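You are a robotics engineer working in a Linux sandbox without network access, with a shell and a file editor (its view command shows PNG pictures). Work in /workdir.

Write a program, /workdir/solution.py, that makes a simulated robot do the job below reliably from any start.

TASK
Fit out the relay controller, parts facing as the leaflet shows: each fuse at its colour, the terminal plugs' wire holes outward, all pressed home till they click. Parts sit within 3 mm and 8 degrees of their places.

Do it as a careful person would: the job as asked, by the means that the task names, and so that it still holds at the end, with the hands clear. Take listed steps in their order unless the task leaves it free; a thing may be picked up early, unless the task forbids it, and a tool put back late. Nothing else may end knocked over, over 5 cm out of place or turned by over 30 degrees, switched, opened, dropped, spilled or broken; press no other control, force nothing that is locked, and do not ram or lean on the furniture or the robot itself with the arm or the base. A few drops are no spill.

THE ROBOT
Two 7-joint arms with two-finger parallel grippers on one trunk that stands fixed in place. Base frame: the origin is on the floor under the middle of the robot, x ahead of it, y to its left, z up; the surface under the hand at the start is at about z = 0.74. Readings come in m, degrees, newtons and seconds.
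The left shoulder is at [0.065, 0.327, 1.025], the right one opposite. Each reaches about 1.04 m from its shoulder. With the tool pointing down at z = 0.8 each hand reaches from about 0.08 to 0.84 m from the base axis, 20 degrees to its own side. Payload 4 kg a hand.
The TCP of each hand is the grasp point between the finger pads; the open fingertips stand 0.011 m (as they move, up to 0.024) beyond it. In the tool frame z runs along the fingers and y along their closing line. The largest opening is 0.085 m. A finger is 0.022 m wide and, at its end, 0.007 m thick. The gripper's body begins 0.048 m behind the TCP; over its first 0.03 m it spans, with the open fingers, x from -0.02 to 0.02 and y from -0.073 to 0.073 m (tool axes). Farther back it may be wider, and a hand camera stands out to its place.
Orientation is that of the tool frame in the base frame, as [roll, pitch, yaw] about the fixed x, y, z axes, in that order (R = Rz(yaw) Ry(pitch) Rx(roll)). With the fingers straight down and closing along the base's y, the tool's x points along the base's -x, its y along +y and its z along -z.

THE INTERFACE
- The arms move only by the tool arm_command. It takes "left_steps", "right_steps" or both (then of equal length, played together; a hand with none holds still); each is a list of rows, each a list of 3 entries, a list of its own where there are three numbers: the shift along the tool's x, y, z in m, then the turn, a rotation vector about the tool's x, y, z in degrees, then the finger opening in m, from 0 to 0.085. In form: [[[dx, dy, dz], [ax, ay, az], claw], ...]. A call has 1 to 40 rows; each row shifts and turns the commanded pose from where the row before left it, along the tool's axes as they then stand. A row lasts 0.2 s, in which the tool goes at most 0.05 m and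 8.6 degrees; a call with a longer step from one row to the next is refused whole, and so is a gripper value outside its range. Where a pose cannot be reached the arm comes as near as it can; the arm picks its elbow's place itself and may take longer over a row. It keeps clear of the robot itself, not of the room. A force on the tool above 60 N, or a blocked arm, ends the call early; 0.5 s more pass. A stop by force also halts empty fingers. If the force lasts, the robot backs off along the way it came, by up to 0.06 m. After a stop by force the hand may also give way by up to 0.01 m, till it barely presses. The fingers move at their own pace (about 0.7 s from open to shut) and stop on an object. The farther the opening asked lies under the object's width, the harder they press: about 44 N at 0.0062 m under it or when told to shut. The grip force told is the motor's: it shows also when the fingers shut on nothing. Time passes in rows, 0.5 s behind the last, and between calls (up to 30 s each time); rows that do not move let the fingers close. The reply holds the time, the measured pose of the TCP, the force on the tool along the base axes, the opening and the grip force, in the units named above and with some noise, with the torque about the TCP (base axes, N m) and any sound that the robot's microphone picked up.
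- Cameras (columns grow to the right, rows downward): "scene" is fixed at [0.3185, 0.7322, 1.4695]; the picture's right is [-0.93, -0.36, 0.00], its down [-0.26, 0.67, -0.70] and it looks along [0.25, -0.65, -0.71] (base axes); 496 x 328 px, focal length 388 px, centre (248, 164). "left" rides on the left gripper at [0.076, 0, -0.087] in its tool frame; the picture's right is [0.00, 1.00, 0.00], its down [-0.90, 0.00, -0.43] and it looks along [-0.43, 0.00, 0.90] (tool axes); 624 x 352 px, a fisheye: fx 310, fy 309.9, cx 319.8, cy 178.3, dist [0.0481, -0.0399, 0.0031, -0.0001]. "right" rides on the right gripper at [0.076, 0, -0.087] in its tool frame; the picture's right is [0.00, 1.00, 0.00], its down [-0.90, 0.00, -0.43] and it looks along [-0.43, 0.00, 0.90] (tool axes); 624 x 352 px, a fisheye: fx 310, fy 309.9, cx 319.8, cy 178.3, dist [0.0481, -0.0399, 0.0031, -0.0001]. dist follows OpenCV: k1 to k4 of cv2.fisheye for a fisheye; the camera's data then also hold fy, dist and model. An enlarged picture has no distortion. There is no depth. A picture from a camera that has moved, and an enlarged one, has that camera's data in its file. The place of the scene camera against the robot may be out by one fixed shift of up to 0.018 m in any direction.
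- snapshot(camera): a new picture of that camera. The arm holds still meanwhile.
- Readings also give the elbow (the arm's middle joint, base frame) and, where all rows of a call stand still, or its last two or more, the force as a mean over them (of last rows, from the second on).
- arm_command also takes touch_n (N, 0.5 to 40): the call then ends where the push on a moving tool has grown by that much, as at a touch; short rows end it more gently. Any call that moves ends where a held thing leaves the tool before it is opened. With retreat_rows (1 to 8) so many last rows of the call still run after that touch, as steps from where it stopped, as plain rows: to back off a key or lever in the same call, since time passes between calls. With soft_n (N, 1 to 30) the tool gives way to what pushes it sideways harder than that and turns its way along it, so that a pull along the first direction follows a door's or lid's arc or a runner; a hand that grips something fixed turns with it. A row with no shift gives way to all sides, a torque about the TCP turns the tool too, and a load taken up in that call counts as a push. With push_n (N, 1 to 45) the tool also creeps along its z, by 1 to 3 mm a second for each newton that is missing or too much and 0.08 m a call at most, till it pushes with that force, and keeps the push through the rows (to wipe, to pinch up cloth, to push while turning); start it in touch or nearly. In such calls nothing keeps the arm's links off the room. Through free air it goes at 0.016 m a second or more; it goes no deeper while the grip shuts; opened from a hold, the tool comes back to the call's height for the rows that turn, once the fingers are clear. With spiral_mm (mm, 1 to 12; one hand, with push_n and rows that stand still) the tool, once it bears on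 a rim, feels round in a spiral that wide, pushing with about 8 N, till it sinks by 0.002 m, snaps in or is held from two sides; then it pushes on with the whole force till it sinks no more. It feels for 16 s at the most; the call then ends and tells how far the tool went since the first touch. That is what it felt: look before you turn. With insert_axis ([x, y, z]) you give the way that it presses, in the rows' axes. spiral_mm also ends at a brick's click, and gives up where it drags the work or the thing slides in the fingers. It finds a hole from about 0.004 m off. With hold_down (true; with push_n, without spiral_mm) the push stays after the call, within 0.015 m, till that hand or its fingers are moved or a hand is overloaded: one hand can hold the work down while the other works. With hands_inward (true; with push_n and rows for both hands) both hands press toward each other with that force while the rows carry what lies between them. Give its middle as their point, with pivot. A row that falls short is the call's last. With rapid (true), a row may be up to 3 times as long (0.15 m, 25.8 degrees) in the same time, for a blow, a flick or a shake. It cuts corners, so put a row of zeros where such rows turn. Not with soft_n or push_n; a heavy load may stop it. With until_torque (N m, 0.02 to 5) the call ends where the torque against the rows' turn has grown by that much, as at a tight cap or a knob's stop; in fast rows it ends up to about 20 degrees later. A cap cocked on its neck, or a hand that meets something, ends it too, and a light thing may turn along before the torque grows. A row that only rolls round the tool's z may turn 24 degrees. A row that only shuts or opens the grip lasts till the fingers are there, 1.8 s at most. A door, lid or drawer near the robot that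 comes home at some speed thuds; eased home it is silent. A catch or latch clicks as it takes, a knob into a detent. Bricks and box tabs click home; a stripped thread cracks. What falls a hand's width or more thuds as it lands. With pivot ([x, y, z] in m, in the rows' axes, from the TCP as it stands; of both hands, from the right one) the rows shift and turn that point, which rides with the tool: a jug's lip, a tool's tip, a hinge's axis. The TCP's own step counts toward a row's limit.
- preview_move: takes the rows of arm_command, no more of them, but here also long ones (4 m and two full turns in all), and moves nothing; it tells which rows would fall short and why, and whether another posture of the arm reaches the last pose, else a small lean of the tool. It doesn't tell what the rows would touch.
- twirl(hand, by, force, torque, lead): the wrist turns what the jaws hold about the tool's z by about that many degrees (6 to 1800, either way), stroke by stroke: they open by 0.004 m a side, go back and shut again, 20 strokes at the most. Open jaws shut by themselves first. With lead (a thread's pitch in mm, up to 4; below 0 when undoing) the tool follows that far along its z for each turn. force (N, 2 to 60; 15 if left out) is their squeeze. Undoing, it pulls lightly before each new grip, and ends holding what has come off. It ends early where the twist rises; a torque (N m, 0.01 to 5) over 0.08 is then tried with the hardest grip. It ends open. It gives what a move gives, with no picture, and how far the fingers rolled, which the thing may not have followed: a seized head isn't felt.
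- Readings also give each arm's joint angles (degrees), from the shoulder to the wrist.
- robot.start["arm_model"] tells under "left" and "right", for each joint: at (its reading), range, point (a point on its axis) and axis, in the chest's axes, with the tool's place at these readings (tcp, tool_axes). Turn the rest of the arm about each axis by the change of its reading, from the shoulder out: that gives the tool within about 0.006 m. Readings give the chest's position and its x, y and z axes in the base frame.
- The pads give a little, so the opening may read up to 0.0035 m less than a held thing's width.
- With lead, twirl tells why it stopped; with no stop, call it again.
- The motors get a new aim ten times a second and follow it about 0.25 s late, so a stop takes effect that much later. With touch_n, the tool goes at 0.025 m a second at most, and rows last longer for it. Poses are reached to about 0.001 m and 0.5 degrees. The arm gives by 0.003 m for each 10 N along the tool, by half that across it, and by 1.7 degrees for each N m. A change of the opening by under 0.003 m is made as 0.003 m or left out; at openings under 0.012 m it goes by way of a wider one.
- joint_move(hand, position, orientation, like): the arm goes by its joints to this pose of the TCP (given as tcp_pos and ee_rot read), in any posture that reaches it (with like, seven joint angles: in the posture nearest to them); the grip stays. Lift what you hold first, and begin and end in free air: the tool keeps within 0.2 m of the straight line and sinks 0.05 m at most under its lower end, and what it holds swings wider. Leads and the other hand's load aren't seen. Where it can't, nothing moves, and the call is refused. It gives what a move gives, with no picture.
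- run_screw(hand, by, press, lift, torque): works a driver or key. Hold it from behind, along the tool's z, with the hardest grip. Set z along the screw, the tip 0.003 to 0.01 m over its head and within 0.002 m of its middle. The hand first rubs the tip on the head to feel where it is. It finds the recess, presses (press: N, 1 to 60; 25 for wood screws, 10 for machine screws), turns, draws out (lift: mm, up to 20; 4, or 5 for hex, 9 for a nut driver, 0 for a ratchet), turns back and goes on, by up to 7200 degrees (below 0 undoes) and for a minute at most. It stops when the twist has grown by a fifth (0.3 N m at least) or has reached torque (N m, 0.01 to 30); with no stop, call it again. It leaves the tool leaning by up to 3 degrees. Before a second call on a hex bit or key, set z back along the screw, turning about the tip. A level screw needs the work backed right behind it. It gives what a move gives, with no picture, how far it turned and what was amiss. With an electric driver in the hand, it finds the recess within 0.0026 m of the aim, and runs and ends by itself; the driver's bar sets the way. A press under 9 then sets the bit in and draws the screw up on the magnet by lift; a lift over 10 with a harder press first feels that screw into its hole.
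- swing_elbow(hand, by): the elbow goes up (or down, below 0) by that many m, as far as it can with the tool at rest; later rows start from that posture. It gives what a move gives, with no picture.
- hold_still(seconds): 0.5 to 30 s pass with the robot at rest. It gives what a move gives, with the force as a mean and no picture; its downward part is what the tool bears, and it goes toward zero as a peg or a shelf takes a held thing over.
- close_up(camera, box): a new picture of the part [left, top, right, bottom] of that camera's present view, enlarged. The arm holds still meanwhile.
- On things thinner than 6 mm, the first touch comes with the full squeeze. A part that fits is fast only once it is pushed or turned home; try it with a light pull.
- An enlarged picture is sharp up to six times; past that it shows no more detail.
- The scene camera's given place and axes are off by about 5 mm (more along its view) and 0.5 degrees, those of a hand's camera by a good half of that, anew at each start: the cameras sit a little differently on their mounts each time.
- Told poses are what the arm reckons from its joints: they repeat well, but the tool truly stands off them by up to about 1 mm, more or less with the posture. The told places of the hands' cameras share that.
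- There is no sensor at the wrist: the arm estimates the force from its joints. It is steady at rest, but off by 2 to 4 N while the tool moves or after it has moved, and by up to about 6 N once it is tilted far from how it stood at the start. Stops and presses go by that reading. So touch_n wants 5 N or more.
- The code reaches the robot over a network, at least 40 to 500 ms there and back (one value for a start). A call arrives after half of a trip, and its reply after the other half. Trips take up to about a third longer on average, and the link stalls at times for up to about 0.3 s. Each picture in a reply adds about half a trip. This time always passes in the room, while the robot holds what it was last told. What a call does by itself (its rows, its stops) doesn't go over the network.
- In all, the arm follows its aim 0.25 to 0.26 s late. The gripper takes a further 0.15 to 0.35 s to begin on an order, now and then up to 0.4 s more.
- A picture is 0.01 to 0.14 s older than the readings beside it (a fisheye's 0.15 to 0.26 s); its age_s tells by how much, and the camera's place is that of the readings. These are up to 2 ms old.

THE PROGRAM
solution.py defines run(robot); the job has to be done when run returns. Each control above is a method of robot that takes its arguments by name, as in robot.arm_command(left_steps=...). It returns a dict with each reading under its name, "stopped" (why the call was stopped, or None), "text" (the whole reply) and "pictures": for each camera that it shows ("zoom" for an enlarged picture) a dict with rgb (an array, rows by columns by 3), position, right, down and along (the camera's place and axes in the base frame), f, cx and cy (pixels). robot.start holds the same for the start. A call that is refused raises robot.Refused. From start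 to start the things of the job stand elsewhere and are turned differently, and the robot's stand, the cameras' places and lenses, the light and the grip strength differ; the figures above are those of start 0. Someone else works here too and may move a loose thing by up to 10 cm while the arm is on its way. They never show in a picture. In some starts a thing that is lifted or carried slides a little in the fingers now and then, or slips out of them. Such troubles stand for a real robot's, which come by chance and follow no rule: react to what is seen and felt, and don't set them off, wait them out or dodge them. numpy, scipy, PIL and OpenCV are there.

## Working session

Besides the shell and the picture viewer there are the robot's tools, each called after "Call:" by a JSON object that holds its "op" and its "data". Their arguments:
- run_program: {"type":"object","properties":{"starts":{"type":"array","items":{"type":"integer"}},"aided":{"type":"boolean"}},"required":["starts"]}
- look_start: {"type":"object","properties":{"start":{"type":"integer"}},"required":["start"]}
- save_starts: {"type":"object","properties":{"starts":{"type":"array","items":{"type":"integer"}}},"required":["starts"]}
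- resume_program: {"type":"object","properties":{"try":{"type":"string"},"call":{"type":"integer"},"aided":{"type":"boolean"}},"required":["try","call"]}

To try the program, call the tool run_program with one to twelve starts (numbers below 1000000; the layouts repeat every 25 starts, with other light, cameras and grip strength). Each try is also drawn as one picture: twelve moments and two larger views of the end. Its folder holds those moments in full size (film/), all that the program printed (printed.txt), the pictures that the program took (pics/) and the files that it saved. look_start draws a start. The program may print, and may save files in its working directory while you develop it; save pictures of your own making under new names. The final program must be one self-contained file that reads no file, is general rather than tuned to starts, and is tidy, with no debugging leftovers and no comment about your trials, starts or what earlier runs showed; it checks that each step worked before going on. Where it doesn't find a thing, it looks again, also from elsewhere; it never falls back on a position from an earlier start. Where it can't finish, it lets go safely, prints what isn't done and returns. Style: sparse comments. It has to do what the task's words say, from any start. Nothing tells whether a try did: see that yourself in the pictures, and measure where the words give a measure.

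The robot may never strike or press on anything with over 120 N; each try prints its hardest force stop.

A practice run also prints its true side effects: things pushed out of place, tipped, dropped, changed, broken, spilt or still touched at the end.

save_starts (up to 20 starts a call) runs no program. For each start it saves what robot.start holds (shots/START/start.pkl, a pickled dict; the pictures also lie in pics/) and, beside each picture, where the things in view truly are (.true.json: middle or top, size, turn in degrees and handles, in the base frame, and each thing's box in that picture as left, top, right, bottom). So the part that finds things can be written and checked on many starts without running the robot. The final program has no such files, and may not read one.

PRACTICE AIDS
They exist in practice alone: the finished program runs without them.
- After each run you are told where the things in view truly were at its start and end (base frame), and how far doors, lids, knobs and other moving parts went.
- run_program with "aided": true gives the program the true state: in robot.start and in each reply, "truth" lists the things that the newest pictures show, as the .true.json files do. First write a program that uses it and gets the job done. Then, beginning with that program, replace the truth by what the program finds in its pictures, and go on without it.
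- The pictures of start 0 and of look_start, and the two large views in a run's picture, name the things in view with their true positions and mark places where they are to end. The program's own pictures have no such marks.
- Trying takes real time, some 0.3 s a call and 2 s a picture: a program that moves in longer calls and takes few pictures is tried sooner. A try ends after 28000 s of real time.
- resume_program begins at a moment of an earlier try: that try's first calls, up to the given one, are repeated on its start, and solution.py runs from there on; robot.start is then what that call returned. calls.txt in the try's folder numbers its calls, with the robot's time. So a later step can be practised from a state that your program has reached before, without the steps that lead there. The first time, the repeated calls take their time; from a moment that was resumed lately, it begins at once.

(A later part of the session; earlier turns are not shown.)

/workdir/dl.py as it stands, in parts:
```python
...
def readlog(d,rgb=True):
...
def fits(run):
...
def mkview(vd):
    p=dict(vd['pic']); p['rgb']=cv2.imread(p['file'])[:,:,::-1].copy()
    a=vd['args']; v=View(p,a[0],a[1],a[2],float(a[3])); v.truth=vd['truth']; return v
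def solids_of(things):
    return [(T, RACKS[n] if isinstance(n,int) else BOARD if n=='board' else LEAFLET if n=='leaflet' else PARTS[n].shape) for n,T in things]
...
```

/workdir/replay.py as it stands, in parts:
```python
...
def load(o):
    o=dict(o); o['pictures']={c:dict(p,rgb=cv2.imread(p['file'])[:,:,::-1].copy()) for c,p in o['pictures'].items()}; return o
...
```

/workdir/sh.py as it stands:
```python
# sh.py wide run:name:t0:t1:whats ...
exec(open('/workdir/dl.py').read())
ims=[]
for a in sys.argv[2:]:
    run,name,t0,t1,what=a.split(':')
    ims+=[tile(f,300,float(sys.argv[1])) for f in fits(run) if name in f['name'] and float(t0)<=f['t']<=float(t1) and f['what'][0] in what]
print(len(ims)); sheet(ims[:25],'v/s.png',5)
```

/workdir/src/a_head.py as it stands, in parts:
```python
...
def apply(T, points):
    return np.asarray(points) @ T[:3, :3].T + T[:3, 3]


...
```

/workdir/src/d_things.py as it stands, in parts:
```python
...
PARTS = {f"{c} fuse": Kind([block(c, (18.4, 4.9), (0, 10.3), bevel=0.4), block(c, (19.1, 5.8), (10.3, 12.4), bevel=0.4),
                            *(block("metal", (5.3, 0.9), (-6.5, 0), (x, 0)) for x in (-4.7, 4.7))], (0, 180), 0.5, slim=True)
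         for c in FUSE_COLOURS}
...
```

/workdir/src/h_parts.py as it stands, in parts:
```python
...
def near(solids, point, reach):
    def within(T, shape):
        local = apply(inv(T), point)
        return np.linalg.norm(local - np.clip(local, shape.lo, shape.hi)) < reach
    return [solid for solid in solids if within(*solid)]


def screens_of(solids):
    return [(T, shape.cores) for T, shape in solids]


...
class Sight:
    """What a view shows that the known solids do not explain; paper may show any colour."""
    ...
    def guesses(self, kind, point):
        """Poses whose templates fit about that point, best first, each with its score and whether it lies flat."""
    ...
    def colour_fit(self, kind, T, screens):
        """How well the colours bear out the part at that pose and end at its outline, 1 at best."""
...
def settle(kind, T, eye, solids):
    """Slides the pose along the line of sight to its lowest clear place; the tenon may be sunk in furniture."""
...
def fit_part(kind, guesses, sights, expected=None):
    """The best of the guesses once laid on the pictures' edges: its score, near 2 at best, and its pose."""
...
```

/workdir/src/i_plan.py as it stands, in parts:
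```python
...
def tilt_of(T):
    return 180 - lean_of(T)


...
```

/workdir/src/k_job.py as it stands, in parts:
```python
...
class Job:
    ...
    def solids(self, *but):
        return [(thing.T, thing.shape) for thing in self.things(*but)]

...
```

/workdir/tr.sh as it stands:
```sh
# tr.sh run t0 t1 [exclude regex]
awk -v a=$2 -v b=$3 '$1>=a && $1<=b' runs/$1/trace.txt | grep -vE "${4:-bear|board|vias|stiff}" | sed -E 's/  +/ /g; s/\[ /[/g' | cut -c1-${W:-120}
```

```bash
cd /workdir && grep -E "TROUBLE|HOME|SURVEY|NO WAY|REFUSED|->|press|gone|search" runs/021_start1/trace.txt | cut -c1-150 | head -150
```

```text
  77.1 SURVEY 6 16 missing []
  77.1 red fuse -> seat right [0.54 0.22 0.74] tilt 88 lean 58>30 w 19 cost 6.7
 153.3 red fuse press right lean 0 w 6 cost 1.3
 179.7  HOME red fuse
 179.7 blue fuse -> seat right [0.51 0.33 0.74] tilt 87 lean 57>30 w 19 cost 6.8
 219.5 REFUSED joint_move it found no way there; nothing moved
 263.4 blue fuse press right lean 0 w 6 cost 1.3
 290.4  HOME blue fuse
 290.4 yellow fuse -> table 87 right [0.61 0.12 0.74] tilt 87 lean 3>3 w 19 cost 13.3
 324.8 TROUBLE Trouble the fingers did not close on the yellow fuse
 340.7 search []
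 340.7 yellow fuse -> table 87 left [0.6  0.12 0.74] tilt 88 lean 2>3 w 19 cost 13.2
 374.3 TROUBLE Slipped the part left the fingers
 385.2 search ['yellow fuse']
 390.4 search []
 390.4 yellow fuse -> table 87 left [ 0.33 -0.17  0.74] tilt 88 lean 2>3 w 19 cost 10.3
 441.0 yellow fuse -> seat right [ 0.36 -0.18  0.74] tilt 87 lean 67>20 w 19 cost 6.6
 450.3 REFUSED joint_move it found no way there; nothing moved
 462.0 REFUSED joint_move it found no way there; nothing moved
 473.7 REFUSED joint_move it found no way there; nothing moved
 473.7 REFUSED joint_move it found no way there; nothing moved
 473.7 REFUSED joint_move it found no way there; nothing moved
 473.7 REFUSED joint_move it found no way there; nothing moved
 473.7 REFUSED joint_move it found no way there; nothing moved
 473.7 REFUSED joint_move it found no way there; nothing moved
 473.7 REFUSED joint_move it found no way there; nothing moved
 473.7 REFUSED joint_move it found no way there; nothing moved
 481.8 REFUSED joint_move it found no way there; nothing moved
 481.8 REFUSED joint_move it found no way there; nothing moved
 481.8 TROUBLE Refusal joint_move was refused: it found no way there; nothing moved
 488.6 search []
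 488.6 yellow fuse -> seat right [ 0.36 -0.18  0.74] tilt 87 lean 37>50 w 19 cost 8.0
 549.3 yellow fuse press right lean 0 w 6 cost 1.3
 581.8  HOME yellow fuse
 592.9 green fuse -> table 87 left [0.61 0.19 0.74] tilt 88 lean 2>3 w 19 cost 12.5
 619.5 TROUBLE Trouble the fingers did not close on the green fuse
 633.8 gone green fuse [0.61 0.2  0.74] -1.013925
 633.8 search []
 633.8 green fuse -> table 87 left [0.61 0.18 0.74] tilt 88 lean 2>3 w 19 cost 12.0
 656.0 TROUBLE Trouble the fingers did not close on the green fuse
 662.6 gone green fuse [0.61 0.18 0.74] -0.65710366
 662.6 search []
 662.6 green fuse -> table 87 left [0.61 0.17 0.74] tilt 88 lean 2>3 w 19 cost 14.9
 692.5 TROUBLE Trouble the fingers did not close on the green fuse
 707.5 gone green fuse [0.61 0.17 0.74] -0.2693712
 707.5 search []
 707.5 green fuse -> table 87 left [0.61 0.17 0.74] tilt 88 lean 2>3 w 19 cost 15.0
 764.9 green fuse -> seat right [ 0.34 -0.16  0.74] tilt 87 lean 67>20 w 19 cost 6.6
 815.4 TROUBLE Slipped the part left the fingers
 829.9 search []
 829.9 green fuse -> table 87 right [ 0.53 -0.1   0.76] tilt 94 lean 12>3 w 23 cost 22.7
 852.0 green fuse -> seat left [ 0.52 -0.11  0.76] tilt 45 lean 45>0 w 19 cost 7.0
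 869.4 green fuse NO WAY [ 0.53 -0.1   0.76] tilt 97
 899.9 TROUBLE Trouble the green fuse is not where it was
 903.5 search ['green fuse']
 909.6 search ['green fuse']
 915.1 search ['green fuse']
 920.4 search ['green fuse']
 986.8 SURVEY 6 13 missing []
 986.8 green fuse -> table 87 right [ 0.52 -0.1   0.76] tilt 74 lean 21>3 w 23 cost 20.2
1000.7 TROUBLE Trouble the green fuse is not where it was
1006.2 search ['green fuse']
1011.2 search ['green fuse']
1016.7 search ['green fuse']
1022.0 search ['green fuse']
1075.6 SURVEY 6 13 missing []
1075.6 green fuse -> table 87 right [ 0.52 -0.1   0.76] tilt 83 lean 17>7 w 19 cost 38.5
1095.7 TROUBLE Trouble the green fuse is not where it was
1107.3 search ['green fuse']
1112.5 search ['green fuse']
1117.6 search ['green fuse']
1122.8 search ['green fuse']
1199.8 SURVEY 6 13 missing []
1199.8 green fuse -> table 87 right [ 0.52 -0.1   0.76] tilt 75 lean 20>3 w 23 cost 43.6
1213.6 green fuse NO WAY [ 0.52 -0.1   0.76] tilt 60
1219.0 TROUBLE Trouble the green fuse is not where it was
1222.7 search ['green fuse']
1228.1 search ['green fuse']
1233.8 search []
1233.8 green fuse -> table 87 right [ 0.52 -0.1   0.76] tilt 80 lean 11>7 w 19 cost 38.5
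1246.6 TROUBLE Trouble the green fuse is not where it was
1257.8 search ['green fuse']
1263.3 search ['green fuse']
1268.6 search []
1268.6 green fuse -> table 87 right [ 0.52 -0.1   0.76] tilt 89 lean 13>13 w 19 cost 38.2
1280.8 green fuse NO WAY [ 0.53 -0.1   0.76] tilt 14
1291.5 TROUBLE Trouble the green fuse is not where it was
1295.1 search ['green fuse']
1300.4 search ['green fuse']
1305.9 search []
1305.9 green fuse -> table 87 right [ 0.52 -0.1   0.76] tilt 87 lean 11>3 w 23 cost 43.9
1319.3 TROUBLE Trouble the green fuse is not where it was
1331.8 search ['green fuse']
1336.9 search ['green fuse']
1342.3 search ['green fuse']
1347.4 search ['green fuse']
1424.5 SURVEY 6 13 missing []
1424.5 green fuse NO WAY [ 0.52 -0.1   0.76] tilt 91
1452.9 green fuse -> table 87 left [ 0.53 -0.1   0.76] tilt 76 lean 46>57 w 19 cost 41.6
1460.1 green fuse NO WAY [ 0.53 -0.1   0.76] tilt 97
1490.2 TROUBLE Trouble the green fuse is not where it was
1493.8 search ['green fuse']
1499.2 search ['green fuse']
1504.6 search []
1504.6 green fuse -> table 87 right [ 0.52 -0.1   0.76] tilt 73 lean 20>3 w 23 cost 43.4
1512.0 green fuse NO WAY [ 0.52 -0.1   0.76] tilt 59
1517.6 green fuse -> table 87 right [ 0.52 -0.1   0.76] tilt 71 lean 28>3 w 23 cost 44.6
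1532.3 plug -> seat right [0.39 0.11 0.76] tilt 0 lean 0>0 w 21 cost 1.2
1564.0 TROUBLE Slipped the part left the fingers
1569.5 search []
1569.5 plug -> seat right [0.41 0.15 0.76] tilt 0 lean 0>0 w 21 cost 1.2
1619.1  HOME plug
1619.1 plug -> seat right [0.4  0.28 0.75] tilt 90 lean 70>20 w 21 cost 4.0
1686.2  HOME plug
1686.2 plug -> table 0 right [ 0.42 -0.07  0.75] tilt 90 lean 30>60 w 13 cost 7.7
1733.0 plug -> seat right [ 0.36 -0.18  0.75] tilt 0 lean 0>0 w 21 cost 1.6
1788.3  HOME plug
1788.3 display module -> seat right [ 0.73 -0.34  0.75] tilt 0 lean 0>0 w 48 cost 0.8
1887.7  HOME display module
1889.3 control module -> seat right [ 0.66 -0.26  0.75] tilt 0 lean 0>0 w 50 cost 0.8
1950.3  HOME control module
1952.0 radio module -> seat right [ 0.45 -0.12  0.75] tilt 0 lean 0>0 w 28 cost 1.2
1993.1 TROUBLE Trouble the radio module does not sit right in the fingers
2017.5 search []
2017.5 radio module -> seat right [ 0.4  -0.02  0.75] tilt 0 lean 0>0 w 28 cost 1.2
2066.4  HOME radio module
2068.2 knob -> seat right [ 0.5  -0.35  0.75] tilt 0 lean 0>0 w 19 cost 1.2
2117.2  HOME knob
2117.2 relay -> table 90 right [0.66 0.04 0.75] tilt 90 lean 10>10 w 27 cost 6.6
2149.1 TROUBLE Slipped the part left the fingers
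2162.0 search []
2162.0 relay -> table 90 right [0.67 0.04 0.75] tilt 90 lean 10>10 w 27 cost 6.6
2215.9 relay -> seat right [ 0.38 -0.16  0.75] tilt 90 lean 70>20 w 27 cost 3.3
2249.5 TROUBLE Slipped the part left the fingers
2258.7 search []
2258.7 relay -> seat right [ 0.39 -0.16  0.75] tilt 90 lean 70>20 w 27 cost 3.2
2310.9  HOME relay
2310.9 relay -> seat right [0.72 0.35 0.75] tilt 90 lean 60>30 w 27 cost 3.6
2342.7 REFUSED joint_move it found no way there; nothing moved
2385.6  HOME relay
2385.6 relay -> seat right [0.74 0.24 0.75] tilt 90 lean 40>50 w 27 cost 4.9
2447.5  HOME relay
2468.5 relay -> table 90 left [0.82 0.23 0.75] tilt 90 lean 20>20 w 27 cost 7.3
2521.9 relay -> seat right [0.34 0.22 0.75] tilt 90 lean 70>20 w 27 cost 3.5
2586.4  HOME relay
```

```bash
cd /workdir && bash tr.sh 021_start1 0 78 | cut -c1-110 | head -30; tail -22 runs/021_start1/trace.txt | cut -c1-120; python3 - <<'E'
import json
for t in json.load(open('shots/1/pics/000_scene.true.json'))['things']:
    if 'plug' in t['name']: print(t['name'],t['centre'],t.get('tilt'),t.get('yaw'))
E
```

```text
 28.3 camera left [0.42 -3.1 -2.7 ] 0.43
 52.3 camera right [-0.82 -4.22 -3.24] 0.42
 77.1 found plug [0.52 0.11 0.75] err [0.3 1.1 0.2] tilt 90/90 yaw -11/-11.0
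 77.1 found plug [0.4 0.28 0.75] err [0.7 -1.6 0.2] tilt 90/90 yaw -70/-70.0
 77.1 found relay [0.72 0.35 0.75] err [0.4 -0.8 0.5] tilt 90/90 yaw 176/-128.0
 77.1 found plug [0.41 0.15 0.76] err [0.6 -1.5 0. ] tilt 0/0 yaw 61/-118.0
 77.1 found control module [0.66 -0.26 0.75] err [0.2 1.3 0.2] tilt 0/0 yaw 73/73.0
 77.1 found relay [0.66 0.04 0.75] err [0.1 0.6 -0.5] tilt 90/90 yaw 79/20.0
 77.1 found plug [0.39 0.11 0.76] err [0.9 -1.7 0. ] tilt 0/0 yaw 61/-118.0
 77.1 found relay [0.74 0.24 0.75] err [0.9 -0.6 0.5] tilt 90/90 yaw -68/-145.0
 77.1 found radio module [0.44 -0.12 0.75] err [0.4 1.3 0.5] tilt 0/0 yaw 7/7.0
 77.1 found relay [0.82 0.22 0.75] err [0.6 -1. 0.5] tilt 90/90 yaw -89/-1.0
 77.1 found display module [0.73 -0.34 0.75] err [-1.8 0.9 0.3] tilt 0/0 yaw -171/-171.0
 77.1 found green fuse [0.61 0.19 0.74] err [1. -1.1 0.6] tilt 88/87 yaw 171/172.0
 77.1 found red fuse [0.54 0.22 0.74] err [0.2 -1.5 0.6] tilt 88/87 yaw -61/-61.0
 77.1 found blue fuse [0.51 0.33 0.74] err [0.4 -0.7 0.6] tilt 87/87 yaw -173/7.0
 77.1 found knob [0.5 -0.35 0.75] err [1.5 1.4 -0.1] tilt 0/0 yaw 36/83.0
 77.1 found yellow fuse [0.61 0.12 0.74] err [0.5 1.6 0.6] tilt 87/87 yaw 153/153.0
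 77.1 SURVEY 6 16 missing []
 77.1 red fuse -> seat right [0.54 0.22 0.74] tilt 88 lean 58>30 w 19 cost 6.7
2511.9  down [-0.1  -0.21 -0.8 ]
2521.9 relay -> seat right [0.34 0.22 0.75] tilt 90 lean 70>20 w 27 cost 3.5
2523.6   vias 1
2534.1  locate 1.67 1.38 0.7 err [ 0.2 -1.4  0.5] tilt 90/90 yaw -71/-150.0
2538.2  locate 1.61 0.39 0.09 err [ 0.5 -1.1  0.6] tilt 90/90 yaw 114/-150.0
2546.6  gripped 26.9 of 27.0 [ 0.56 -0.38  0.62] [ 1.6  0.8 -0.9] 25.2
2550.1   vias 4
2563.7   (stiff fit 0.72 0.37 0.01 )
2563.7  held 0.98 [-2.26 -0.01  1.22] 3.97 err [-0.8  0.5 -0.8] tilt 4/2 yaw -90/-90.0
2563.7  board 0.7 [-2.03  0.3   0.13] 752.63 -89.71
2568.2  held 0.81 [-0.06  0.12 -0.03] -0.03 err [-0.8 -0.1 -0.4] tilt 0/2 yaw -90/-90.0
2568.2  board 0.71 [ 0.15 -0.05  0.05] 752.68 -89.67
2574.7    bear 5 [-0.2 -0.1 -0.1] [1.7 1.6 1.3]
2576.3    bear 13 [-0.3 -0.3 -1.6] [3.2 2.1 5.9]
2576.3   peck [-0.75 -0.43 -4.57] 0.1 1.5
2578.0    bear 20 [-0.4 -0.4 -2.9] [ 3.7  2.3 11.1]
2579.5   heard snap
2579.5    bear 25 [-0.4 -0.4 -6.1] [ 3.   1.6 13.6]
2581.0  PUSHED 1 -0.05
2586.4  shown 0.45592445 0.58 0.89 err [-1.5  1.2 -0.3] tilt 0/2 yaw -90/-90.0
2586.4  HOME relay
2586.4   vias 1
green terminal plug [0.399, 0.286, 0.746] 90 -70.0
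green terminal plug [0.409, 0.152, 0.756] 0 -118.0
green terminal plug [0.386, 0.11, 0.756] 0 -118.0
green terminal plug [0.524, 0.108, 0.746] 90 -11.0
```

```bash
cd /workdir && bash tr.sh 021_start1 780 830 'board|vias|stiff'; echo; bash tr.sh 021_start1 1532 1570 ; echo; bash tr.sh 021_start1 2117 2162; cat lg.py
```

```text
 784.2 locate 1.77 1.4 0.84 err [0.9 0.1 0.6] tilt 88/87 yaw 29/30.0
 788.2 locate 1.63 0.54 0.19 err [0.5 0.5 0.6] tilt 87/87 yaw 29/30.0
 796.7 gripped 18.7 of 19.1 [0.03 0.13 0.69] [1.4 -0.8 -1.9] 25.1
 812.6 held 1.17 [-1.11 -0. -0.18] 0.0 err [-0.8 -1.1 0.1] tilt 0/1 yaw -90/-90.0
 815.4 TROUBLE Slipped the part left the fingers
 829.9 found green fuse [0.53 -0.1 0.76] err [1.2 0.3 2.9] tilt 94/87 yaw 130/-50.0
 829.9 search []
 829.9 green fuse -> table 87 right [0.53 -0.1 0.76] tilt 94 lean 12>3 w 23 cost 22.7

1532.3 locate 0.93 3.65 33.72 err [0.2 -2.7 1.3] tilt 96/87 yaw 129/-50.0
1532.3 locate again 0.93 err [0.2 -2.7 1.3] tilt 96/87 yaw 129/-50.0
1532.3 other plan (0.01211315126947431, 33.72022697104364)
1532.3 plug -> seat right [0.39 0.11 0.76] tilt 0 lean 0>0 w 21 cost 1.2
1544.3 locate 1.46 1.05 0.4 err [0.8 -0.4 0. ] tilt 0/0 yaw 61/-118.0
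1544.3 stripes 3.2 0.3
1548.4 locate 1.46 0.39 0.23 err [0.4 -0.5 -0. ] tilt 0/0 yaw -118/-118.0
1548.4 stripes 5.96 -0.4
1557.5 gripped 21.1 of 21.1 [-0.15 -0.03 0.13] [1. 1.6 -1.2] 25.1
1564.0 heard thud
1564.0 TROUBLE Slipped the part left the fingers
1569.5 found plug [0.42 -0.07 0.75] err [0.9 0.3 0.6] tilt 90/90 yaw -100/169.0
1569.5 search []
1569.5 plug -> seat right [0.41 0.15 0.76] tilt 0 lean 0>0 w 21 cost 1.2

2117.2 shown -0.22130527 0.52 0.91 err [0.3 -1.4 -0.5] tilt 0/0 yaw 90/107.0
2117.2 HOME knob
2117.2 relay -> table 90 right [0.66 0.04 0.75] tilt 90 lean 10>10 w 27 cost 6.6
2128.4 locate 1.17 2.74 5.49 err [-0.7 -1.3 1. ] tilt 91/90 yaw -60/20.0
2135.1 locate 1.31 1.61 5.54 err [-0.4 -1.7 -0.5] tilt 90/90 yaw 94/20.0
2145.5 gripped 26.9 of 27.0 [-0.25 -0.92 -0.37] [0.3 1.6 -1.6] 24.5
2149.1 TROUBLE Slipped the part left the fingers
2162.0 found relay [0.67 0.04 0.75] err [0.8 1.1 0.5] tilt 90/90 yaw 23/51.0
2162.0 search []
2162.0 relay -> table 90 right [0.67 0.04 0.75] tilt 90 lean 10>10 w 27 cost 6.6
import sys
exec(open('/workdir/dl.py').read())
d=glob.glob(f'/workdir/runs/{sys.argv[1]}')[0]; t0,t1=map(float,sys.argv[2:4]); name=sys.argv[4] if len(sys.argv)>4 else None
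L=readlog(d,False); t=0; side='left'
for i,(n,k,o) in enumerate(L):
    if isinstance(o,dict): t=o.get('time',t)
    if not t0<=t<=t1: continue
    side=k.get('hand') or k.get('camera') or ('left' if 'left_steps' in k else 'right' if 'right_steps' in k else side)
    opt={a:b for a,b in k.items() if a in('touch_n','push_n','spiral_mm','soft_n')}
    rows=k.get(side+'_steps'); 
    if not isinstance(o,dict): print(i,n,'REFUSED',o[:230]); continue
    s=f"{i} {t:.1f} {n[:6]} {side[0]} {opt or ''}"
    if rows: s+=f" n{len(rows)} c{rows[-1][2]*1000:.0f}"
    if side+'_tcp_pos' in o and n not in('close_up',): s+=f" p{np.round(np.array(o[side+'_tcp_pos'])*1000,1)} r{np.array(o[side+'_ee_rot'])} F{np.array(o[side+'_force'])} w{o[side+'_gripper_width']*1000:.1f}"
    if o.get('heard'): s+=f" HEARD {o['heard']}"
    if o.get('stopped'): s+=' ST '+o['stopped'][:int(os.environ.get('W',50))]
    if 'spiral_mm' in k: s+=' TXT '+o['text'][:400].replace('\n',' ')
    if o['pictures']: s+=' '+','.join(os.path.basename(p['file'] or '') for p in o['pictures'].values())
    if name and o.get('truth') and o['pictures']:
        s+=' '+' '.join(f"{np.array(x['centre'])*1000} y{x['yaw']} t{x['tilt']}" for x in o['truth'] if name in x['name'])
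    if n!='hold_still': print(s)
```

```bash
cd /workdir && for s in 1 3 6 10; do tail -3 runs/021_start$s/printed.txt | cut -c1-300; tail -3 runs/021_start$s/calls.txt | cut -c1-200; tail -2 runs/021_start$s/trace.txt; done; grep -n "plug" runs/021_start1/trace.txt | cut -c1-130 | head -40
```

```text
Not fitted: green fuse, plug
1404 2900.5 s close_up
1405 2901.1 s close_up
1406 2907.4 s joint_move
2586.4  HOME relay
2586.4   vias 1
Not fitted: yellow fuse
1210 2154.9 s close_up
1211 2155.1 s close_up
1212 2161.3 s joint_move
1904.5  shown 0.7070678 0.46 0.92 err [-0.2 -0.2 -0.5] tilt 0/1 yaw -90/90.0
1904.5  HOME relay
Not fitted: blue fuse, yellow fuse
1475 2674.6 s close_up
1476 2674.8 s close_up
1477 2680.9 s joint_move
2407.0   vias 1
2416.1   vias 1
Not fitted: red fuse, control module
1195 2277.1 s close_up
1196 2277.5 s close_up
1197 2283.8 s joint_move
2046.3  shown 0.69052327 0.71 0.9 err [-0.7 -0.2 -0.4] tilt 0/1 yaw -90/90.0
2046.3  HOME relay
3:  77.1    found plug [0.52 0.11 0.75] err [0.3 1.1 0.2] tilt 90/90 yaw -11/-11.0
4:  77.1    found plug [0.4  0.28 0.75] err [ 0.7 -1.6  0.2] tilt 90/90 yaw -70/-70.0
6:  77.1    found plug [0.41 0.15 0.76] err [ 0.6 -1.5  0. ] tilt 0/0 yaw 61/-118.0
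9:  77.1    found plug [0.39 0.11 0.76] err [ 0.9 -1.7  0. ] tilt 0/0 yaw 61/-118.0
206: 986.8    found plug [0.52 0.11 0.75] err [ 0.6 -1.7  0.3] tilt 90/90 yaw -10/-11.0
207: 986.8    found plug [0.4  0.28 0.75] err [ 0.4 -1.4  0.2] tilt 90/90 yaw -70/-70.0
208: 986.8    found plug [0.41 0.15 0.76] err [ 0.4 -1.3  0. ] tilt 0/0 yaw 60/-118.0
211: 986.8    found plug [0.39 0.11 0.76] err [ 0.6 -1.5  0. ] tilt 0/0 yaw 61/-118.0
228:1075.6    found plug [0.52 0.11 0.75] err [0.3 1.5 0.2] tilt 90/90 yaw -11/-11.0
229:1075.6    found plug [0.4  0.28 0.75] err [ 0.6 -1.4  0.2] tilt 90/90 yaw -70/-70.0
230:1075.6    found plug [0.41 0.15 0.76] err [ 0.6 -1.4  0. ] tilt 0/0 yaw 60/-118.0
234:1075.6    found plug [0.39 0.11 0.76] err [ 0.9 -1.6  0. ] tilt 0/0 yaw 61/-118.0
250:1199.8    found plug [0.52 0.11 0.75] err [0.2 1.5 0.2] tilt 90/90 yaw -11/-11.0
251:1199.8    found plug [0.4  0.28 0.75] err [ 0.5 -1.4  0.2] tilt 90/90 yaw -70/-70.0
252:1199.8    found plug [0.41 0.15 0.76] err [ 0.5 -1.4  0. ] tilt 0/0 yaw 60/-118.0
256:1199.8    found plug [0.39 0.11 0.76] err [ 0.7 -1.5  0. ] tilt 0/0 yaw 62/-118.0
304:1424.5    found plug [0.52 0.11 0.75] err [0.4 1.5 0.2] tilt 90/90 yaw -11/-11.0
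305:1424.5    found plug [0.4  0.28 0.75] err [ 0.6 -1.4  0.2] tilt 90/90 yaw -70/-70.0
306:1424.5    found plug [0.41 0.15 0.76] err [ 0.5 -1.3  0. ] tilt 0/0 yaw 60/-118.0
311:1424.5    found plug [0.39 0.11 0.76] err [ 0.8 -1.4  0. ] tilt 0/0 yaw 61/-118.0
344:1532.3 plug -> seat right [0.39 0.11 0.76] tilt 0 lean 0>0 w 21 cost 1.2
352:1569.5    found plug [ 0.42 -0.07  0.75] err [0.9 0.3 0.6] tilt 90/90 yaw -100/169.0
354:1569.5 plug -> seat right [0.41 0.15 0.76] tilt 0 lean 0>0 w 21 cost 1.2
372:1619.1  HOME plug
373:1619.1 plug -> seat right [0.4  0.28 0.75] tilt 90 lean 70>20 w 21 cost 4.0
394:1686.2  HOME plug
395:1686.2 plug -> table 0 right [ 0.42 -0.07  0.75] tilt 90 lean 30>60 w 13 cost 7.7
403:1733.0 plug -> seat right [ 0.36 -0.18  0.75] tilt 0 lean 0>0 w 21 cost 1.6
422:1788.3  HOME plug
```

```bash
cd /workdir && bash tr.sh 021_start1 829 1001 'board|vias|stiff|found [^g]' | head -40; python3 sh.py 3 "021_start1:green:829:1250:l"
```

```text
 829.9 found green fuse [0.53 -0.1 0.76] err [1.2 0.3 2.9] tilt 94/87 yaw 130/-50.0
 829.9 search []
 829.9 green fuse -> table 87 right [0.53 -0.1 0.76] tilt 94 lean 12>3 w 23 cost 22.7
 844.1 locate 0.79 2.82 50.13 err [0.2 -2.1 2. ] tilt 45/87 yaw -49/-50.0
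 844.1 locate again 0.79 err [0.2 -2.1 2. ] tilt 45/87 yaw -49/-50.0
 844.1 other plan (0.008417175591707321, 154.4727100676758)
 852.0 green fuse -> seat left [0.52 -0.11 0.76] tilt 45 lean 45>0 w 19 cost 7.0
 869.4 locate 0.73 3.1 17.36 err [1.8 0.5 2.4] tilt 62/87 yaw -49/-50.0
 869.4 locate again 0.9 err [1.3 0.1 2.5] tilt 97/87 yaw 130/-50.0
 869.4 other plan None
 869.4 green fuse NO WAY [0.53 -0.1 0.76] tilt 97
 899.9 locate 0.69 1.09 93.56 err [0.6 0.9 2.6] tilt 11/87 yaw 125/-50.0
 899.9 locate again 0.69 err [0.6 0.9 2.6] tilt 11/87 yaw 125/-50.0
 899.9 TROUBLE Trouble the green fuse is not where it was
 903.5 search ['green fuse']
 909.6 search ['green fuse']
 915.1 search ['green fuse']
 920.4 search ['green fuse']
 986.8 found green fuse [0.52 -0.1 0.76] err [0.8 0.7 2.7] tilt 74/87 yaw 129/-50.0
 986.8 SURVEY 6 13 missing []
 986.8 green fuse -> table 87 right [0.52 -0.1 0.76] tilt 74 lean 21>3 w 23 cost 20.2
1000.7 locate 0.72 1.51 16.34 err [-0.1 -0.5 3. ] tilt 60/87 yaw 121/-50.0
1000.7 locate again 0.72 err [-0.1 -0.5 3. ] tilt 60/87 yaw 121/-50.0
1000.7 TROUBLE Trouble the green fuse is not where it was
8
```

View /workdir/v/s.png

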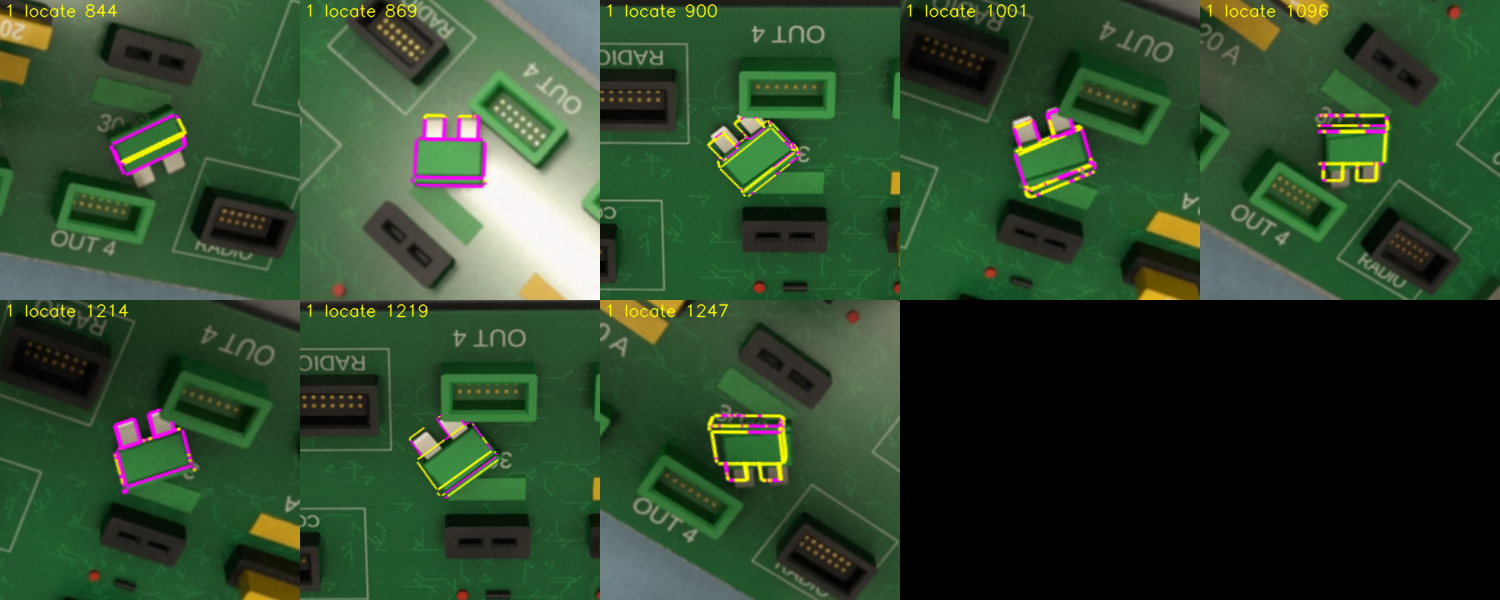

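```bash
cd /workdir && cat > t20.py <<'E'
exec(open('/workdir/dl.py').read())
F=[f for f in fits('021_start1') if f['what']=='locate' and 'green' in f['name'] and 829<f['t']<1250]
for f in F[:6]:
    v=mkview(f['views'][0]); k=PARTS[f['name']]; s=Sight(v,solids_of(f['things']))
    tr=[t for t in v.truth if t['name']=='green fuse' or ('green' in t['name'] and 'fuse' in t['name'] and 'holder' not in t['name'])][0]
    c=apply(f['T'],k.shape.middle); G=s.guesses(k,c); solids=near(s.solids,c,0.04)
    print(round(f['t']),tr['centre'],'board z',s.solids[0][0][2,3])
    for sc,T,flat in G:
        S=settle(k,T,v.eye,solids); r,P=fit_part(k,[(sc,T,flat)],[s])
        print('  ',round(float(sc),2),flat,round(tilt_of(T)),'settled',apply(S,k.shape.middle)*1000,'->',round(r,2),round(tilt_of(P)),apply(P,k.shape.middle)*1000, round(float(s.colour_fit(k,P,screens_of(solids))),2))
E
python3 t20.py
```

```text
844 [0.524, -0.104, 0.755] board z 0.7526937558265498
   0.24 False 42 settled [ 524.73 -105.91  756.54] -> 0.79 45 [ 524.21 -106.13  756.98] 0.27
   0.23 False 18 settled [ 528.38 -104.11  758.5 ] -> 0.59 13 [ 527.72 -103.44  757.75] 0.27
   0.23 True 0 settled [ 525.51 -105.3   751.01] -> 0.65 0 [ 526.3  -104.73  751.01] 0.29
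   0.19 True 0 settled [ 526.44 -105.    751.01] -> 0.54 0 [ 526.87 -104.09  751.01] 0.2
   0.18 True 87 settled [ 520.99 -110.81  745.67] -> -0.12 87 [ 520.99 -110.81  745.67] -0.12
869 [0.524, -0.104, 0.755] board z 0.7526636855153929
   0.3 False 90 settled [ 525.58 -103.96  758.61] -> 0.15 88 [ 525.5  -106.33  757.32] 0.07
   0.3 False 55 settled [ 526.48 -103.65  758.32] -> 0.73 62 [ 525.83 -103.54  757.4 ] 0.23
   0.3 True 87 settled [ 524.91 -107.07  745.64] -> -1.37 87 [ 524.91 -107.07  745.64] -1.37
   0.25 True 88 settled [524.81 -96.54 761.96] -> 0.31 86 [523.66 -96.98 762.28] 0.12
   0.23 True 0 settled [ 528.33 -102.05  750.98] -> 0.59 0 [ 528.04 -101.2   750.98] 0.07
   0.2 True 0 settled [ 529.95 -102.24  750.98] -> 0.31 0 [ 529.3  -101.27  750.98] 0.08
   0.2 True 88 settled [ 530.6  -103.69  761.96] -> 0.26 88 [ 531.68 -104.78  761.96] 0.06
900 [0.524, -0.104, 0.755] board z 0.7526713771610418
   0.25 False 45 settled [ 527.21 -101.47  759.05] -> 0.68 47 [ 526.88 -100.9   758.21] 0.26
   0.24 True 0 settled [ 529.03 -102.42  750.99] -> 0.52 13 [ 525.17 -102.79  757.67] 0.26
   0.24 False 14 settled [ 524.32 -102.63  757.82] -> 0.72 17 [ 524.22 -103.09  758.27] 0.28
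   0.18 True 0 settled [ 527.07 -101.09  750.99] -> 0.39 0 [ 525.36 -102.25  750.99] 0.15
   0.18 True 0 settled [527.34 -99.11 750.99] -> 0.49 0 [526.18 -99.96 750.99] 0.21
   0.15 True 87 settled [ 531.12 -103.89  745.65] -> -0.23 87 [ 531.12 -103.89  745.65] -0.23
1001 [0.524, -0.104, 0.755] board z 0.7526662134405817
   0.19 False 46 settled [ 527.25 -102.03  757.07] -> 0.63 51 [ 527.52 -101.15  756.74] 0.24
   0.19 True 0 settled [ 527.93 -101.51  750.98] -> 0.68 0 [ 526.97 -101.48  750.98] 0.22
   0.19 False 14 settled [ 524.92 -103.26  757.36] -> 0.66 7 [ 525.12 -103.44  756.26] 0.24
   0.16 True 0 settled [525.97 -96.91 750.98] -> 0.44 0 [527.04 -98.26 750.98] 0.13
1096 [0.524, -0.104, 0.755] board z 0.7526529557271578
   0.27 False 23 settled [ 528.12 -104.02  759.06] -> 0.58 21 [ 527.48 -103.26  758.33] 0.27
   0.27 False 50 settled [ 526.18 -104.09  760.09] -> 0.71 56 [ 524.81 -105.66  757.98] 0.27
   0.26 True 0 settled [ 526.17 -107.08  750.97] -> 0.72 0 [ 525.23 -105.95  750.97] 0.33
   0.21 True 87 settled [ 523.25 -112.06  745.63] -> -0.26 87 [ 523.25 -112.06  745.63] -0.26
   0.2 True 0 settled [ 527.2  -105.43  750.97] -> 0.59 0 [ 526.58 -103.91  750.97] 0.24
   0.19 True 88 settled [ 529.39 -103.13  761.95] -> 0.46 88 [ 529.5  -103.64  761.95] 0.17
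   0.16 True 0 settled [ 528.65 -104.98  750.97] -> 0.32 0 [ 527.04 -105.57  750.97] 0.09
1214 [0.524, -0.104, 0.755] board z 0.752640573133931
   0.18 True 0 settled [ 527.88 -101.43  750.96] -> 0.67 4 [ 524.71 -103.67  756.3 ] 0.21
   0.18 False 47 settled [ 526.58 -101.79  757.87] -> 0.61 51 [ 527.01 -101.66  756.76] 0.22
   0.18 False 14 settled [ 524.85 -103.14  757.37] -> 0.65 7 [ 524.84 -103.65  756.49] 0.23
   0.14 True 0 settled [527.1  -97.95 750.96] -> 0.45 0 [527.05 -98.39 750.96] 0.12
```

```bash
cd /workdir && cat src/b_kin.py && cat > t21.py <<'E'
exec(open('/workdir/dl.py').read())
for run in ('021_start1','021_start6','021_start3','021_start10'):
    L=readlog('runs/'+run,False); last=None; n=0; prev=None
    for i,(name,k,o) in enumerate(L):
        if isinstance(o,dict):
            if 'left_tcp_pos' in o: last=o
            n+=name=='joint_move'; continue
        h=k['hand']; q=np.array(last[h+'_joint angles'])
        if prev==last['time']: continue
        prev=last['time']
        print(run[4:],i,last['time'],h,o[:40]); print('    ',q.round(0),np.array(last[h+'_tcp_pos']).round(2),'\n    ',np.array(k['like']).round(0),np.array(k['position']).round(2))
    print(run,n)
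E
python3 t21.py
```

```text
# ---------------------------------------------------------------- arm kinematics

class Kinematics:
    def __init__(self, model, chest):
        self.limits = np.array(model["range"], float)
        self.axes = np.array([unit(np.array(a)) for a in model["axis"]]) @ chest[:3, :3].T
        self.points = apply(chest, model["point"])
        self.tool = chest @ pose(np.array(model["tool_axes"]).T, model["tcp"])
        self.tool, self.points, self.axes = self.chain(-np.array(model["at"]))
        self.tool[:3, :3] = Rotation.from_matrix(self.tool[:3, :3]).as_matrix()
        self.signs = np.sign(self.axes.sum(1))
        z = self.points[:, 2]
        self.shoulder = vec(*self.points[0, :2], z[1])
        self.upper, self.fore, self.hand = z[3] - z[1], z[5] - z[3], self.tool[2, 3] - z[5]
        self.side = np.sign(self.shoulder[1])

    def chain(self, q):
        """Tool pose, joint places and joint axes, for one posture or many."""
        R, t = np.eye(3), np.zeros(3)
        points, axes = np.empty((2, *q.shape, 3))
        for i in range(7):
            points[..., i, :], axes[..., i, :] = R @ self.points[i] + t, R @ self.axes[i]
            R = R @ rot(self.axes[i], q[..., i])
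            t = points[..., i, :] - R @ self.points[i]
        T = np.zeros((*q.shape[:-1], 4, 4))
        T[..., :3, :3], T[..., :3, 3], T[..., 3, 3] = R, t, 1
        return T @ self.tool, points, axes

    def jacobian(self, q):
        T, points, axes = self.chain(q)
        return T, np.concatenate([np.cross(axes, T[..., None, :3, 3] - points), 0.3 * axes], -1).swapaxes(-1, -2)

    def refine(self, T, q):
        q = np.array(q, float)
        for _ in range(14):
            now, J = self.jacobian(q)
            error = np.r_[T[:3, 3] - now[:3, 3], 0.3 * rotvec(T[:3, :3] @ now[:3, :3].T)]
            if np.abs(error).max() < 5e-5:
                return q
            step = np.degrees(J.T @ np.linalg.solve(J @ J.T + 1e-5 * np.eye(6), error))
            q += step * min(1.0, 20 / np.abs(step).max())
        return None

    def strain(self, q):
        """Cost of standing near a joint's end or near a singular posture."""
        q = np.atleast_2d(q)
        room = np.minimum(q - self.limits[:, 0], self.limits[:, 1] - q)
        cost = (np.maximum(0, 1 - room / vec(30, 20, 30, 22, 30, 18, 25)) ** 2).sum(1) * 6
        cost += 3 * np.maximum(0, 1 - np.abs(q[:, 5]) / 25) ** 2 + 2 * np.maximum(0, 1 - np.abs(q[:, 1]) / 18) ** 2
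        return np.where(room.min(1) < 4, np.inf, cost)

    def rough(self, T):
        """Elbow-up postures of an arm without link offsets, with their costs."""
        reach = T[:3, 3] - self.hand * T[:3, 2] - self.shoulder
        d = np.linalg.norm(reach)
        if not 0.2 < d < self.upper + self.fore - 0.003:
            return np.zeros((0, 7)), np.zeros(0)
        ahead = reach / d
        up = unit(EZ - ahead * ahead[2])
        swivel = np.radians(np.arange(-30, 71, 10.0))
        along = (self.upper ** 2 - self.fore ** 2 + d * d) / (2 * d)
        out = np.outer(np.cos(swivel), up) + np.outer(np.sin(swivel), self.side * np.cross(up, ahead))
        elbow = along * ahead + np.sqrt(max(self.upper ** 2 - along ** 2, 0)) * out

        def aim(v):
            a = np.stack([np.arctan2(v[:, 1], v[:, 0]), np.arctan2(np.hypot(v[:, 0], v[:, 1]), v[:, 2])], 1)
            return a, Rotation.from_euler("ZY", a).as_matrix()
        a12, R2 = aim(elbow)
        a34, R4 = aim(np.einsum("nji,nj->ni", R2, reach - elbow))
        M = np.transpose(R2 @ R4, (0, 2, 1)) @ T[:3, :3] @ self.tool[:3, :3].T
        a56, R6 = aim(M[:, :, 2])
        M = np.transpose(R6, (0, 2, 1)) @ M
        q = np.degrees(np.hstack([a12, a34, a56, np.arctan2(M[:, 1, :1], M[:, 0, :1])]))
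        flipped = q * vec(1, 1, 1, 1, 1, -1, 1) + vec(0, 0, 0, 0, 180, 0, 180)
        q = wrap(np.vstack([q, flipped]) * self.signs)
        low = np.maximum(0, 0.10 - elbow[:, 2]) * 30
        cost = self.strain(q) + np.tile(((np.degrees(swivel) - 15) / 35) ** 2 + low, 2) + (q[:, 4] / 130) ** 2
        return q, cost

    def cost(self, T):
        costs = self.rough(T)[1]
        return float(costs.min()) if len(costs) else np.inf

    def solve(self, T, near=None, then=()):
        """A comfortable posture at T from which the poses in 'then' can be followed."""
        q, cost = self.rough(T)
        if near is not None and len(q):
            cost = cost + (np.abs(q - near) / 200).sum(1) + 1.5 * (q[:, 5] * near[5] < 0)
        best = (np.inf, None)
        for i in np.argsort(cost)[:6]:
            if cost[i] > best[0] or not np.isfinite(cost[i]):
                break
            exact = last = self.refine(T, q[i])
            total, before = cost[i], T
            for goal in (T, *then):
                steps = 1 + int(max(np.array(gap(before, goal)) / (0.08, 25)))
                for k in range(steps):
                    last = None if last is None else self.refine(blend(before, goal, (k + 1) / steps), last)
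                total += np.inf if last is None else 0.5 * self.strain(last)[0]
                before = goal
            if total < best[0]:
                best = (total, exact)
        return best[1]

start1 112 219.5 right it found no way there; nothing moved
     [ 33.  63. -12.  66. 112. -41. -68.] [0.52 0.31 0.86] 
     [ 27.  42. -23.  89.  -1. -37. -86.] [0.67 0.22 1.14]
start1 215 450.3 right it found no way there; nothing moved
     [-80.  28. -75. 106. -61. -74.  -9.] [ 0.47 -0.79  1.25] 
     [-52.  36. -39. 108.  44. -81. -21.] [ 0.67 -0.43  1.33]
start1 218 462.0 right it found no way there; nothing moved
     [-96.  18. -89. 104. -73. -67.  -1.] [ 0.44 -0.75  1.32] 
     [-60.  24. -42. 112.  42. -77. -31.] [ 0.62 -0.42  1.4 ]
start1 221 473.7 right it found no way there; nothing moved
     [-114.   21. -119.  121.  -74.  -82.   -8.] [ 0.37 -0.68  1.28] 
     [-70.  17. -42. 131.  45. -92. -29.] [ 0.52 -0.4   1.36]
start1 230 481.8 right it found no way there; nothing moved
     [-116.   33. -130.  103. -155.  -98.  -14.] [ 0.25 -0.44  1.12] 
     [-93.  65. -76.  98. -15. -83. -19.] [ 0.37 -1.02  1.17]
start1 1117 2342.7 right it found no way there; nothing moved
     [ 44.  71. -20.  50. -80. -24.  87.] [0.7  0.34 0.86] 
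     [ 28.  49. -11.  70.  33. -35.  90.] [0.73 0.25 1.17]
021_start1 281
start6 1215 2232.5 right it found no way there; nothing moved
     [  62.   17.  114.  115.  -16.   73. -123.] [ 0.3  -0.47  1.02] 
     [  83.   68.    0.   64.   60.   92. -136.] [0.39 0.14 0.87]
start6 1217 2235.7 right it found no way there; nothing moved
     [  78.   35.   60.   88.   27.   91. -127.] [ 0.43 -0.28  1.12] 
     [  83.   68.    0.   64.   60.   92. -136.] [0.39 0.14 0.87]
start6 1219 2239.7 right it found no way there; nothing moved
     [  70.   23.  132.  108.  -17.   88. -116.] [ 0.27 -0.46  1.09] 
     [  84.   58.   -1.   72.   60.   94. -136.] [0.37 0.12 0.94]
start6 1223 2246.2 right it found no way there; nothing moved
     [  80.   43.   40.   83.   38.   91. -129.] [ 0.46 -0.15  1.08] 
     [  84.   58.   -1.   72.   60.   94. -136.] [0.37 0.12 0.94]
start6 1225 2248.2 right it found no way there; nothing moved
     [  88.   25.   64.   88.   33.  100. -126.] [ 0.38 -0.28  1.19] 
     [  83.   68.    0.   64.   60.   92. -136.] [0.39 0.14 0.87]
start6 1228 2261.8 right it found no way there; nothing moved
     [  91.   44.   -3.  101.   53.   92. -152.] [ 0.29 -0.    0.97] 
     [  83.   68.    0.   64.   60.   92. -136.] [0.39 0.14 0.87]
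start6 1233 2280.0 right it found no way there; nothing moved
     [  91.   44.   -3.  101.   53.   92. -152.] [ 0.29 -0.    0.97] 
     [  83.   68.    0.   64.   60.   92. -136.] [0.39 0.14 0.87]
start6 1235 2283.8 right it found no way there; nothing moved
     [  74.   41.   64.   91.    9.   87. -114.] [ 0.41 -0.27  1.04] 
     [  83.   68.    0.   64.   60.   92. -136.] [0.39 0.14 0.87]
start6 1238 2292.4 right it found no way there; nothing moved
     [  74.   41.   65.   91.    9.   87. -114.] [ 0.41 -0.27  1.04] 
     [  85.   52.   -1.   78.   59.   95. -137.] [0.36 0.09 0.97]
start6 1240 2294.9 right it found no way there; nothing moved
     [  84.   34.   42.   82.   23.   55. -132.] [0.52 0.04 1.05] 
     [  83.   68.    0.   64.   60.   92. -136.] [0.39 0.14 0.87]
start6 1243 2305.3 right it found no way there; nothing moved
     [  84.   34.   42.   82.   22.   55. -132.] [0.52 0.04 1.05] 
     [  85.   52.   -1.   78.   59.   95. -137.] [0.36 0.09 0.97]
start6 1245 2308.2 right it found no way there; nothing moved
     [  58.   34.   51.   86.   31.   95. -131.] [ 0.44 -0.37  1.13] 
     [  83.   68.    0.   64.   60.   92. -136.] [0.39 0.14 0.87]
021_start6 227
021_start3 181
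start10 395 753.4 right it found no way there; nothing moved
     [ 74.  57. -19. 118. -82. -85.   9.] [0.36 0.07 0.85] 
     [  88.   40.  -33.  142. -109.  -91.   -3.] [ 0.25 -0.07  0.96]
021_start10 196
```

```bash
cd /workdir && cat gs.py | head -30; ls t1[3-8].py; head -30 t18.py; grep -hE "gripped" runs/021_*/trace.txt | awk '{d=$3-$5; if (d>1.0||d<-1.0) print}' | cut -c1-90 | head -50
```

```text
exec(open('/workdir/dl.py').read())
import re
for run in sys.argv[2:]:
  for d in sorted(glob.glob('runs/'+run)):
    tr=[l for l in open(d+'/trace.txt')]
    for f in fits(os.path.basename(d)):
        if f['what']!='grasp' or sys.argv[1] not in f['name']: continue
        nxt=[l for l in tr if re.match(r' *\d+\.\d ',l) and f['t']<float(l.split()[0])<f['t']+22 and ('gripped' in l or 'TROUBLE' in l)][:2]
        tips=f['new']@f['tips']; low=tips[2,3]-0.011*abs(tips[2,0])
        ax=np.abs(f['tips'][:3,1]).round(1); T=f['new']
        print(f['run'][9:],f"{f['t']:.0f} {f['name'][:6]} tilt {tilt_of(T):.0f} z {apply(T,PARTS[f['name']].shape.middle)[2]/MM:.1f} ax {ax} lean {lean_of(tips):.0f} low {low/MM-740:.1f}",'|',' '.join(re.sub(r' +',' ',' '.join(l.split()[2:]))[:36].replace('Trouble ','') for l in nxt))
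t13.py
t14.py
t15.py
t16.py
t17.py
t18.py
# offline route test
exec(open('/workdir/dl.py').read())
def trace(*w): pass
L=readlog('runs/013_start3',False); st=L[0][2]
for c in ('left','right'): st['pictures'][c]['rgb']=np.zeros((352,624,3),np.uint8)
class R: start=st; Refused=KeyError
link=Link(R); arms=[Arm(link,s) for s in HANDS]; arms[0].other,arms[1].other=arms[::-1]
rng=np.random.default_rng(1); N=0; stats=[]
lf=furn(28)[-1][0]
for a in arms: a.leaflet=KDTree(apply(lf,LEAFLET.skin(8*MM)[0]))
for arm in arms:
    link.readings=dict(st); link.readings[arm.other.side+'_joint angles']=arm.other.kin.solve(arm.other.rest); arm.held=np.eye(4)
    def rnd(near=None):
        while True:
            T=pose(rot(EZ,rng.uniform(0,360))@downward(0,rng.uniform(-50,50)),(rng.uniform(.35,.72),arm.kin.side*rng.uniform(-.15,.3),0.87))
            if arm.strain(shifted(T,-.09*EZ))<2.5 and (q:=arm.kin.solve(T,near)) is not None: return q
    for i in range(60):
        a=rnd(); b=rnd(a); t=time.time(); n=0; got=None
        for vias in arm.routes(a,b):
            n+=1
            if not any(q is None for q in vias) and arm.passable([a,*vias,b]): got=len(vias); break
        stats.append((n,got,time.time()-t,a[5]*b[5]<0))
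        if got is None: print(a,b)
print(len(stats),'fail',sum(s[1] is None for s in stats),'direct',sum(s[1]==0 for s in stats),'rand',sum(s[0]>13 for s in stats),'cross',sum(s[3] for s in stats),'tmax',max(s[2] for s in stats),np.mean([s[2] for s in stats]))
 323.4  gripped 13.6 of 18.9 [0.02 0.13 1.12] [0.7 0.6 1.8] 24.6
 618.0  gripped 0.0 of 18.9 [ 0.74 -0.32  4.17] [ 1.3 -1.4  2.7] 19.5
 654.1  gripped 0.0 of 18.9 [ 0.9  -0.21  3.7 ] [1.8 0.1 4.5] 14.6
 691.1  gripped 13.3 of 18.9 [ 0.28 -0.47  1.48] [2.1 1.2 3.1] 24.8
1978.3  gripped 25.2 of 28.0 [ 0.22 -0.02  0.9 ] [ 2.  -0.2 -0.9] 24.5
 280.0  gripped 0.0 of 18.9 [ 1.04 -0.84  3.77] [-0.4  0.1  5.8] 30.1
 319.6  gripped 13.1 of 18.9 [ 0.4  -0.35  1.99] [0.2 0.3 3.2] 40.2
 386.7  gripped 0.0 of 18.9 [ 0.23 -0.32  0.57] [ 0.7 -0.7  1.3] 32.3
 749.9  gripped 0.0 of 18.9 [0.3  0.3  3.68] [-1.7  0.6  1.2] 25.9
 795.6  gripped 0.0 of 19.1 [-0.   -0.13  1.79] [-1.1 -0.8  3.8] 22.2
 201.2  gripped 0.0 of 18.9 [ 0.89 -0.33  3.88] [ 1.2 -0.9  1.7] 22.9
 232.3  gripped 0.0 of 18.9 [-0.02  0.17  0.41] [ 1.8 -1.5  0.5] 23.5
 263.8  gripped 12.9 of 18.9 [-0.26 -0.43  0.96] [ 0.  -1.9  3.2] 28.8
 295.2  gripped 13.1 of 18.9 [0.41 0.18 1.78] [ 0.5 -0.7  4.1] 28.9
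 618.9  gripped 0.0 of 18.9 [1.17 1.05 6.89] [ 1.  -0.9  6.6] 15.7
1044.7  gripped 0.0 of 18.9 [ 1.19 -1.3   5.58] [ 0.9 -1.1  6. ] 21.3
1088.0  gripped 0.0 of 18.9 [ 1.95 -1.15  4.  ] [ 2.3 -1.3  5.8] 23.4
1133.2  gripped 0.0 of 18.9 [ 0.77 -0.62  3.88] [ 2.1 -1.7  6.1] 19.2
1647.5  gripped 43.9 of 48.0 [-1.07  0.69  0.73] [0.6 1.6 3.3] 28.5
```

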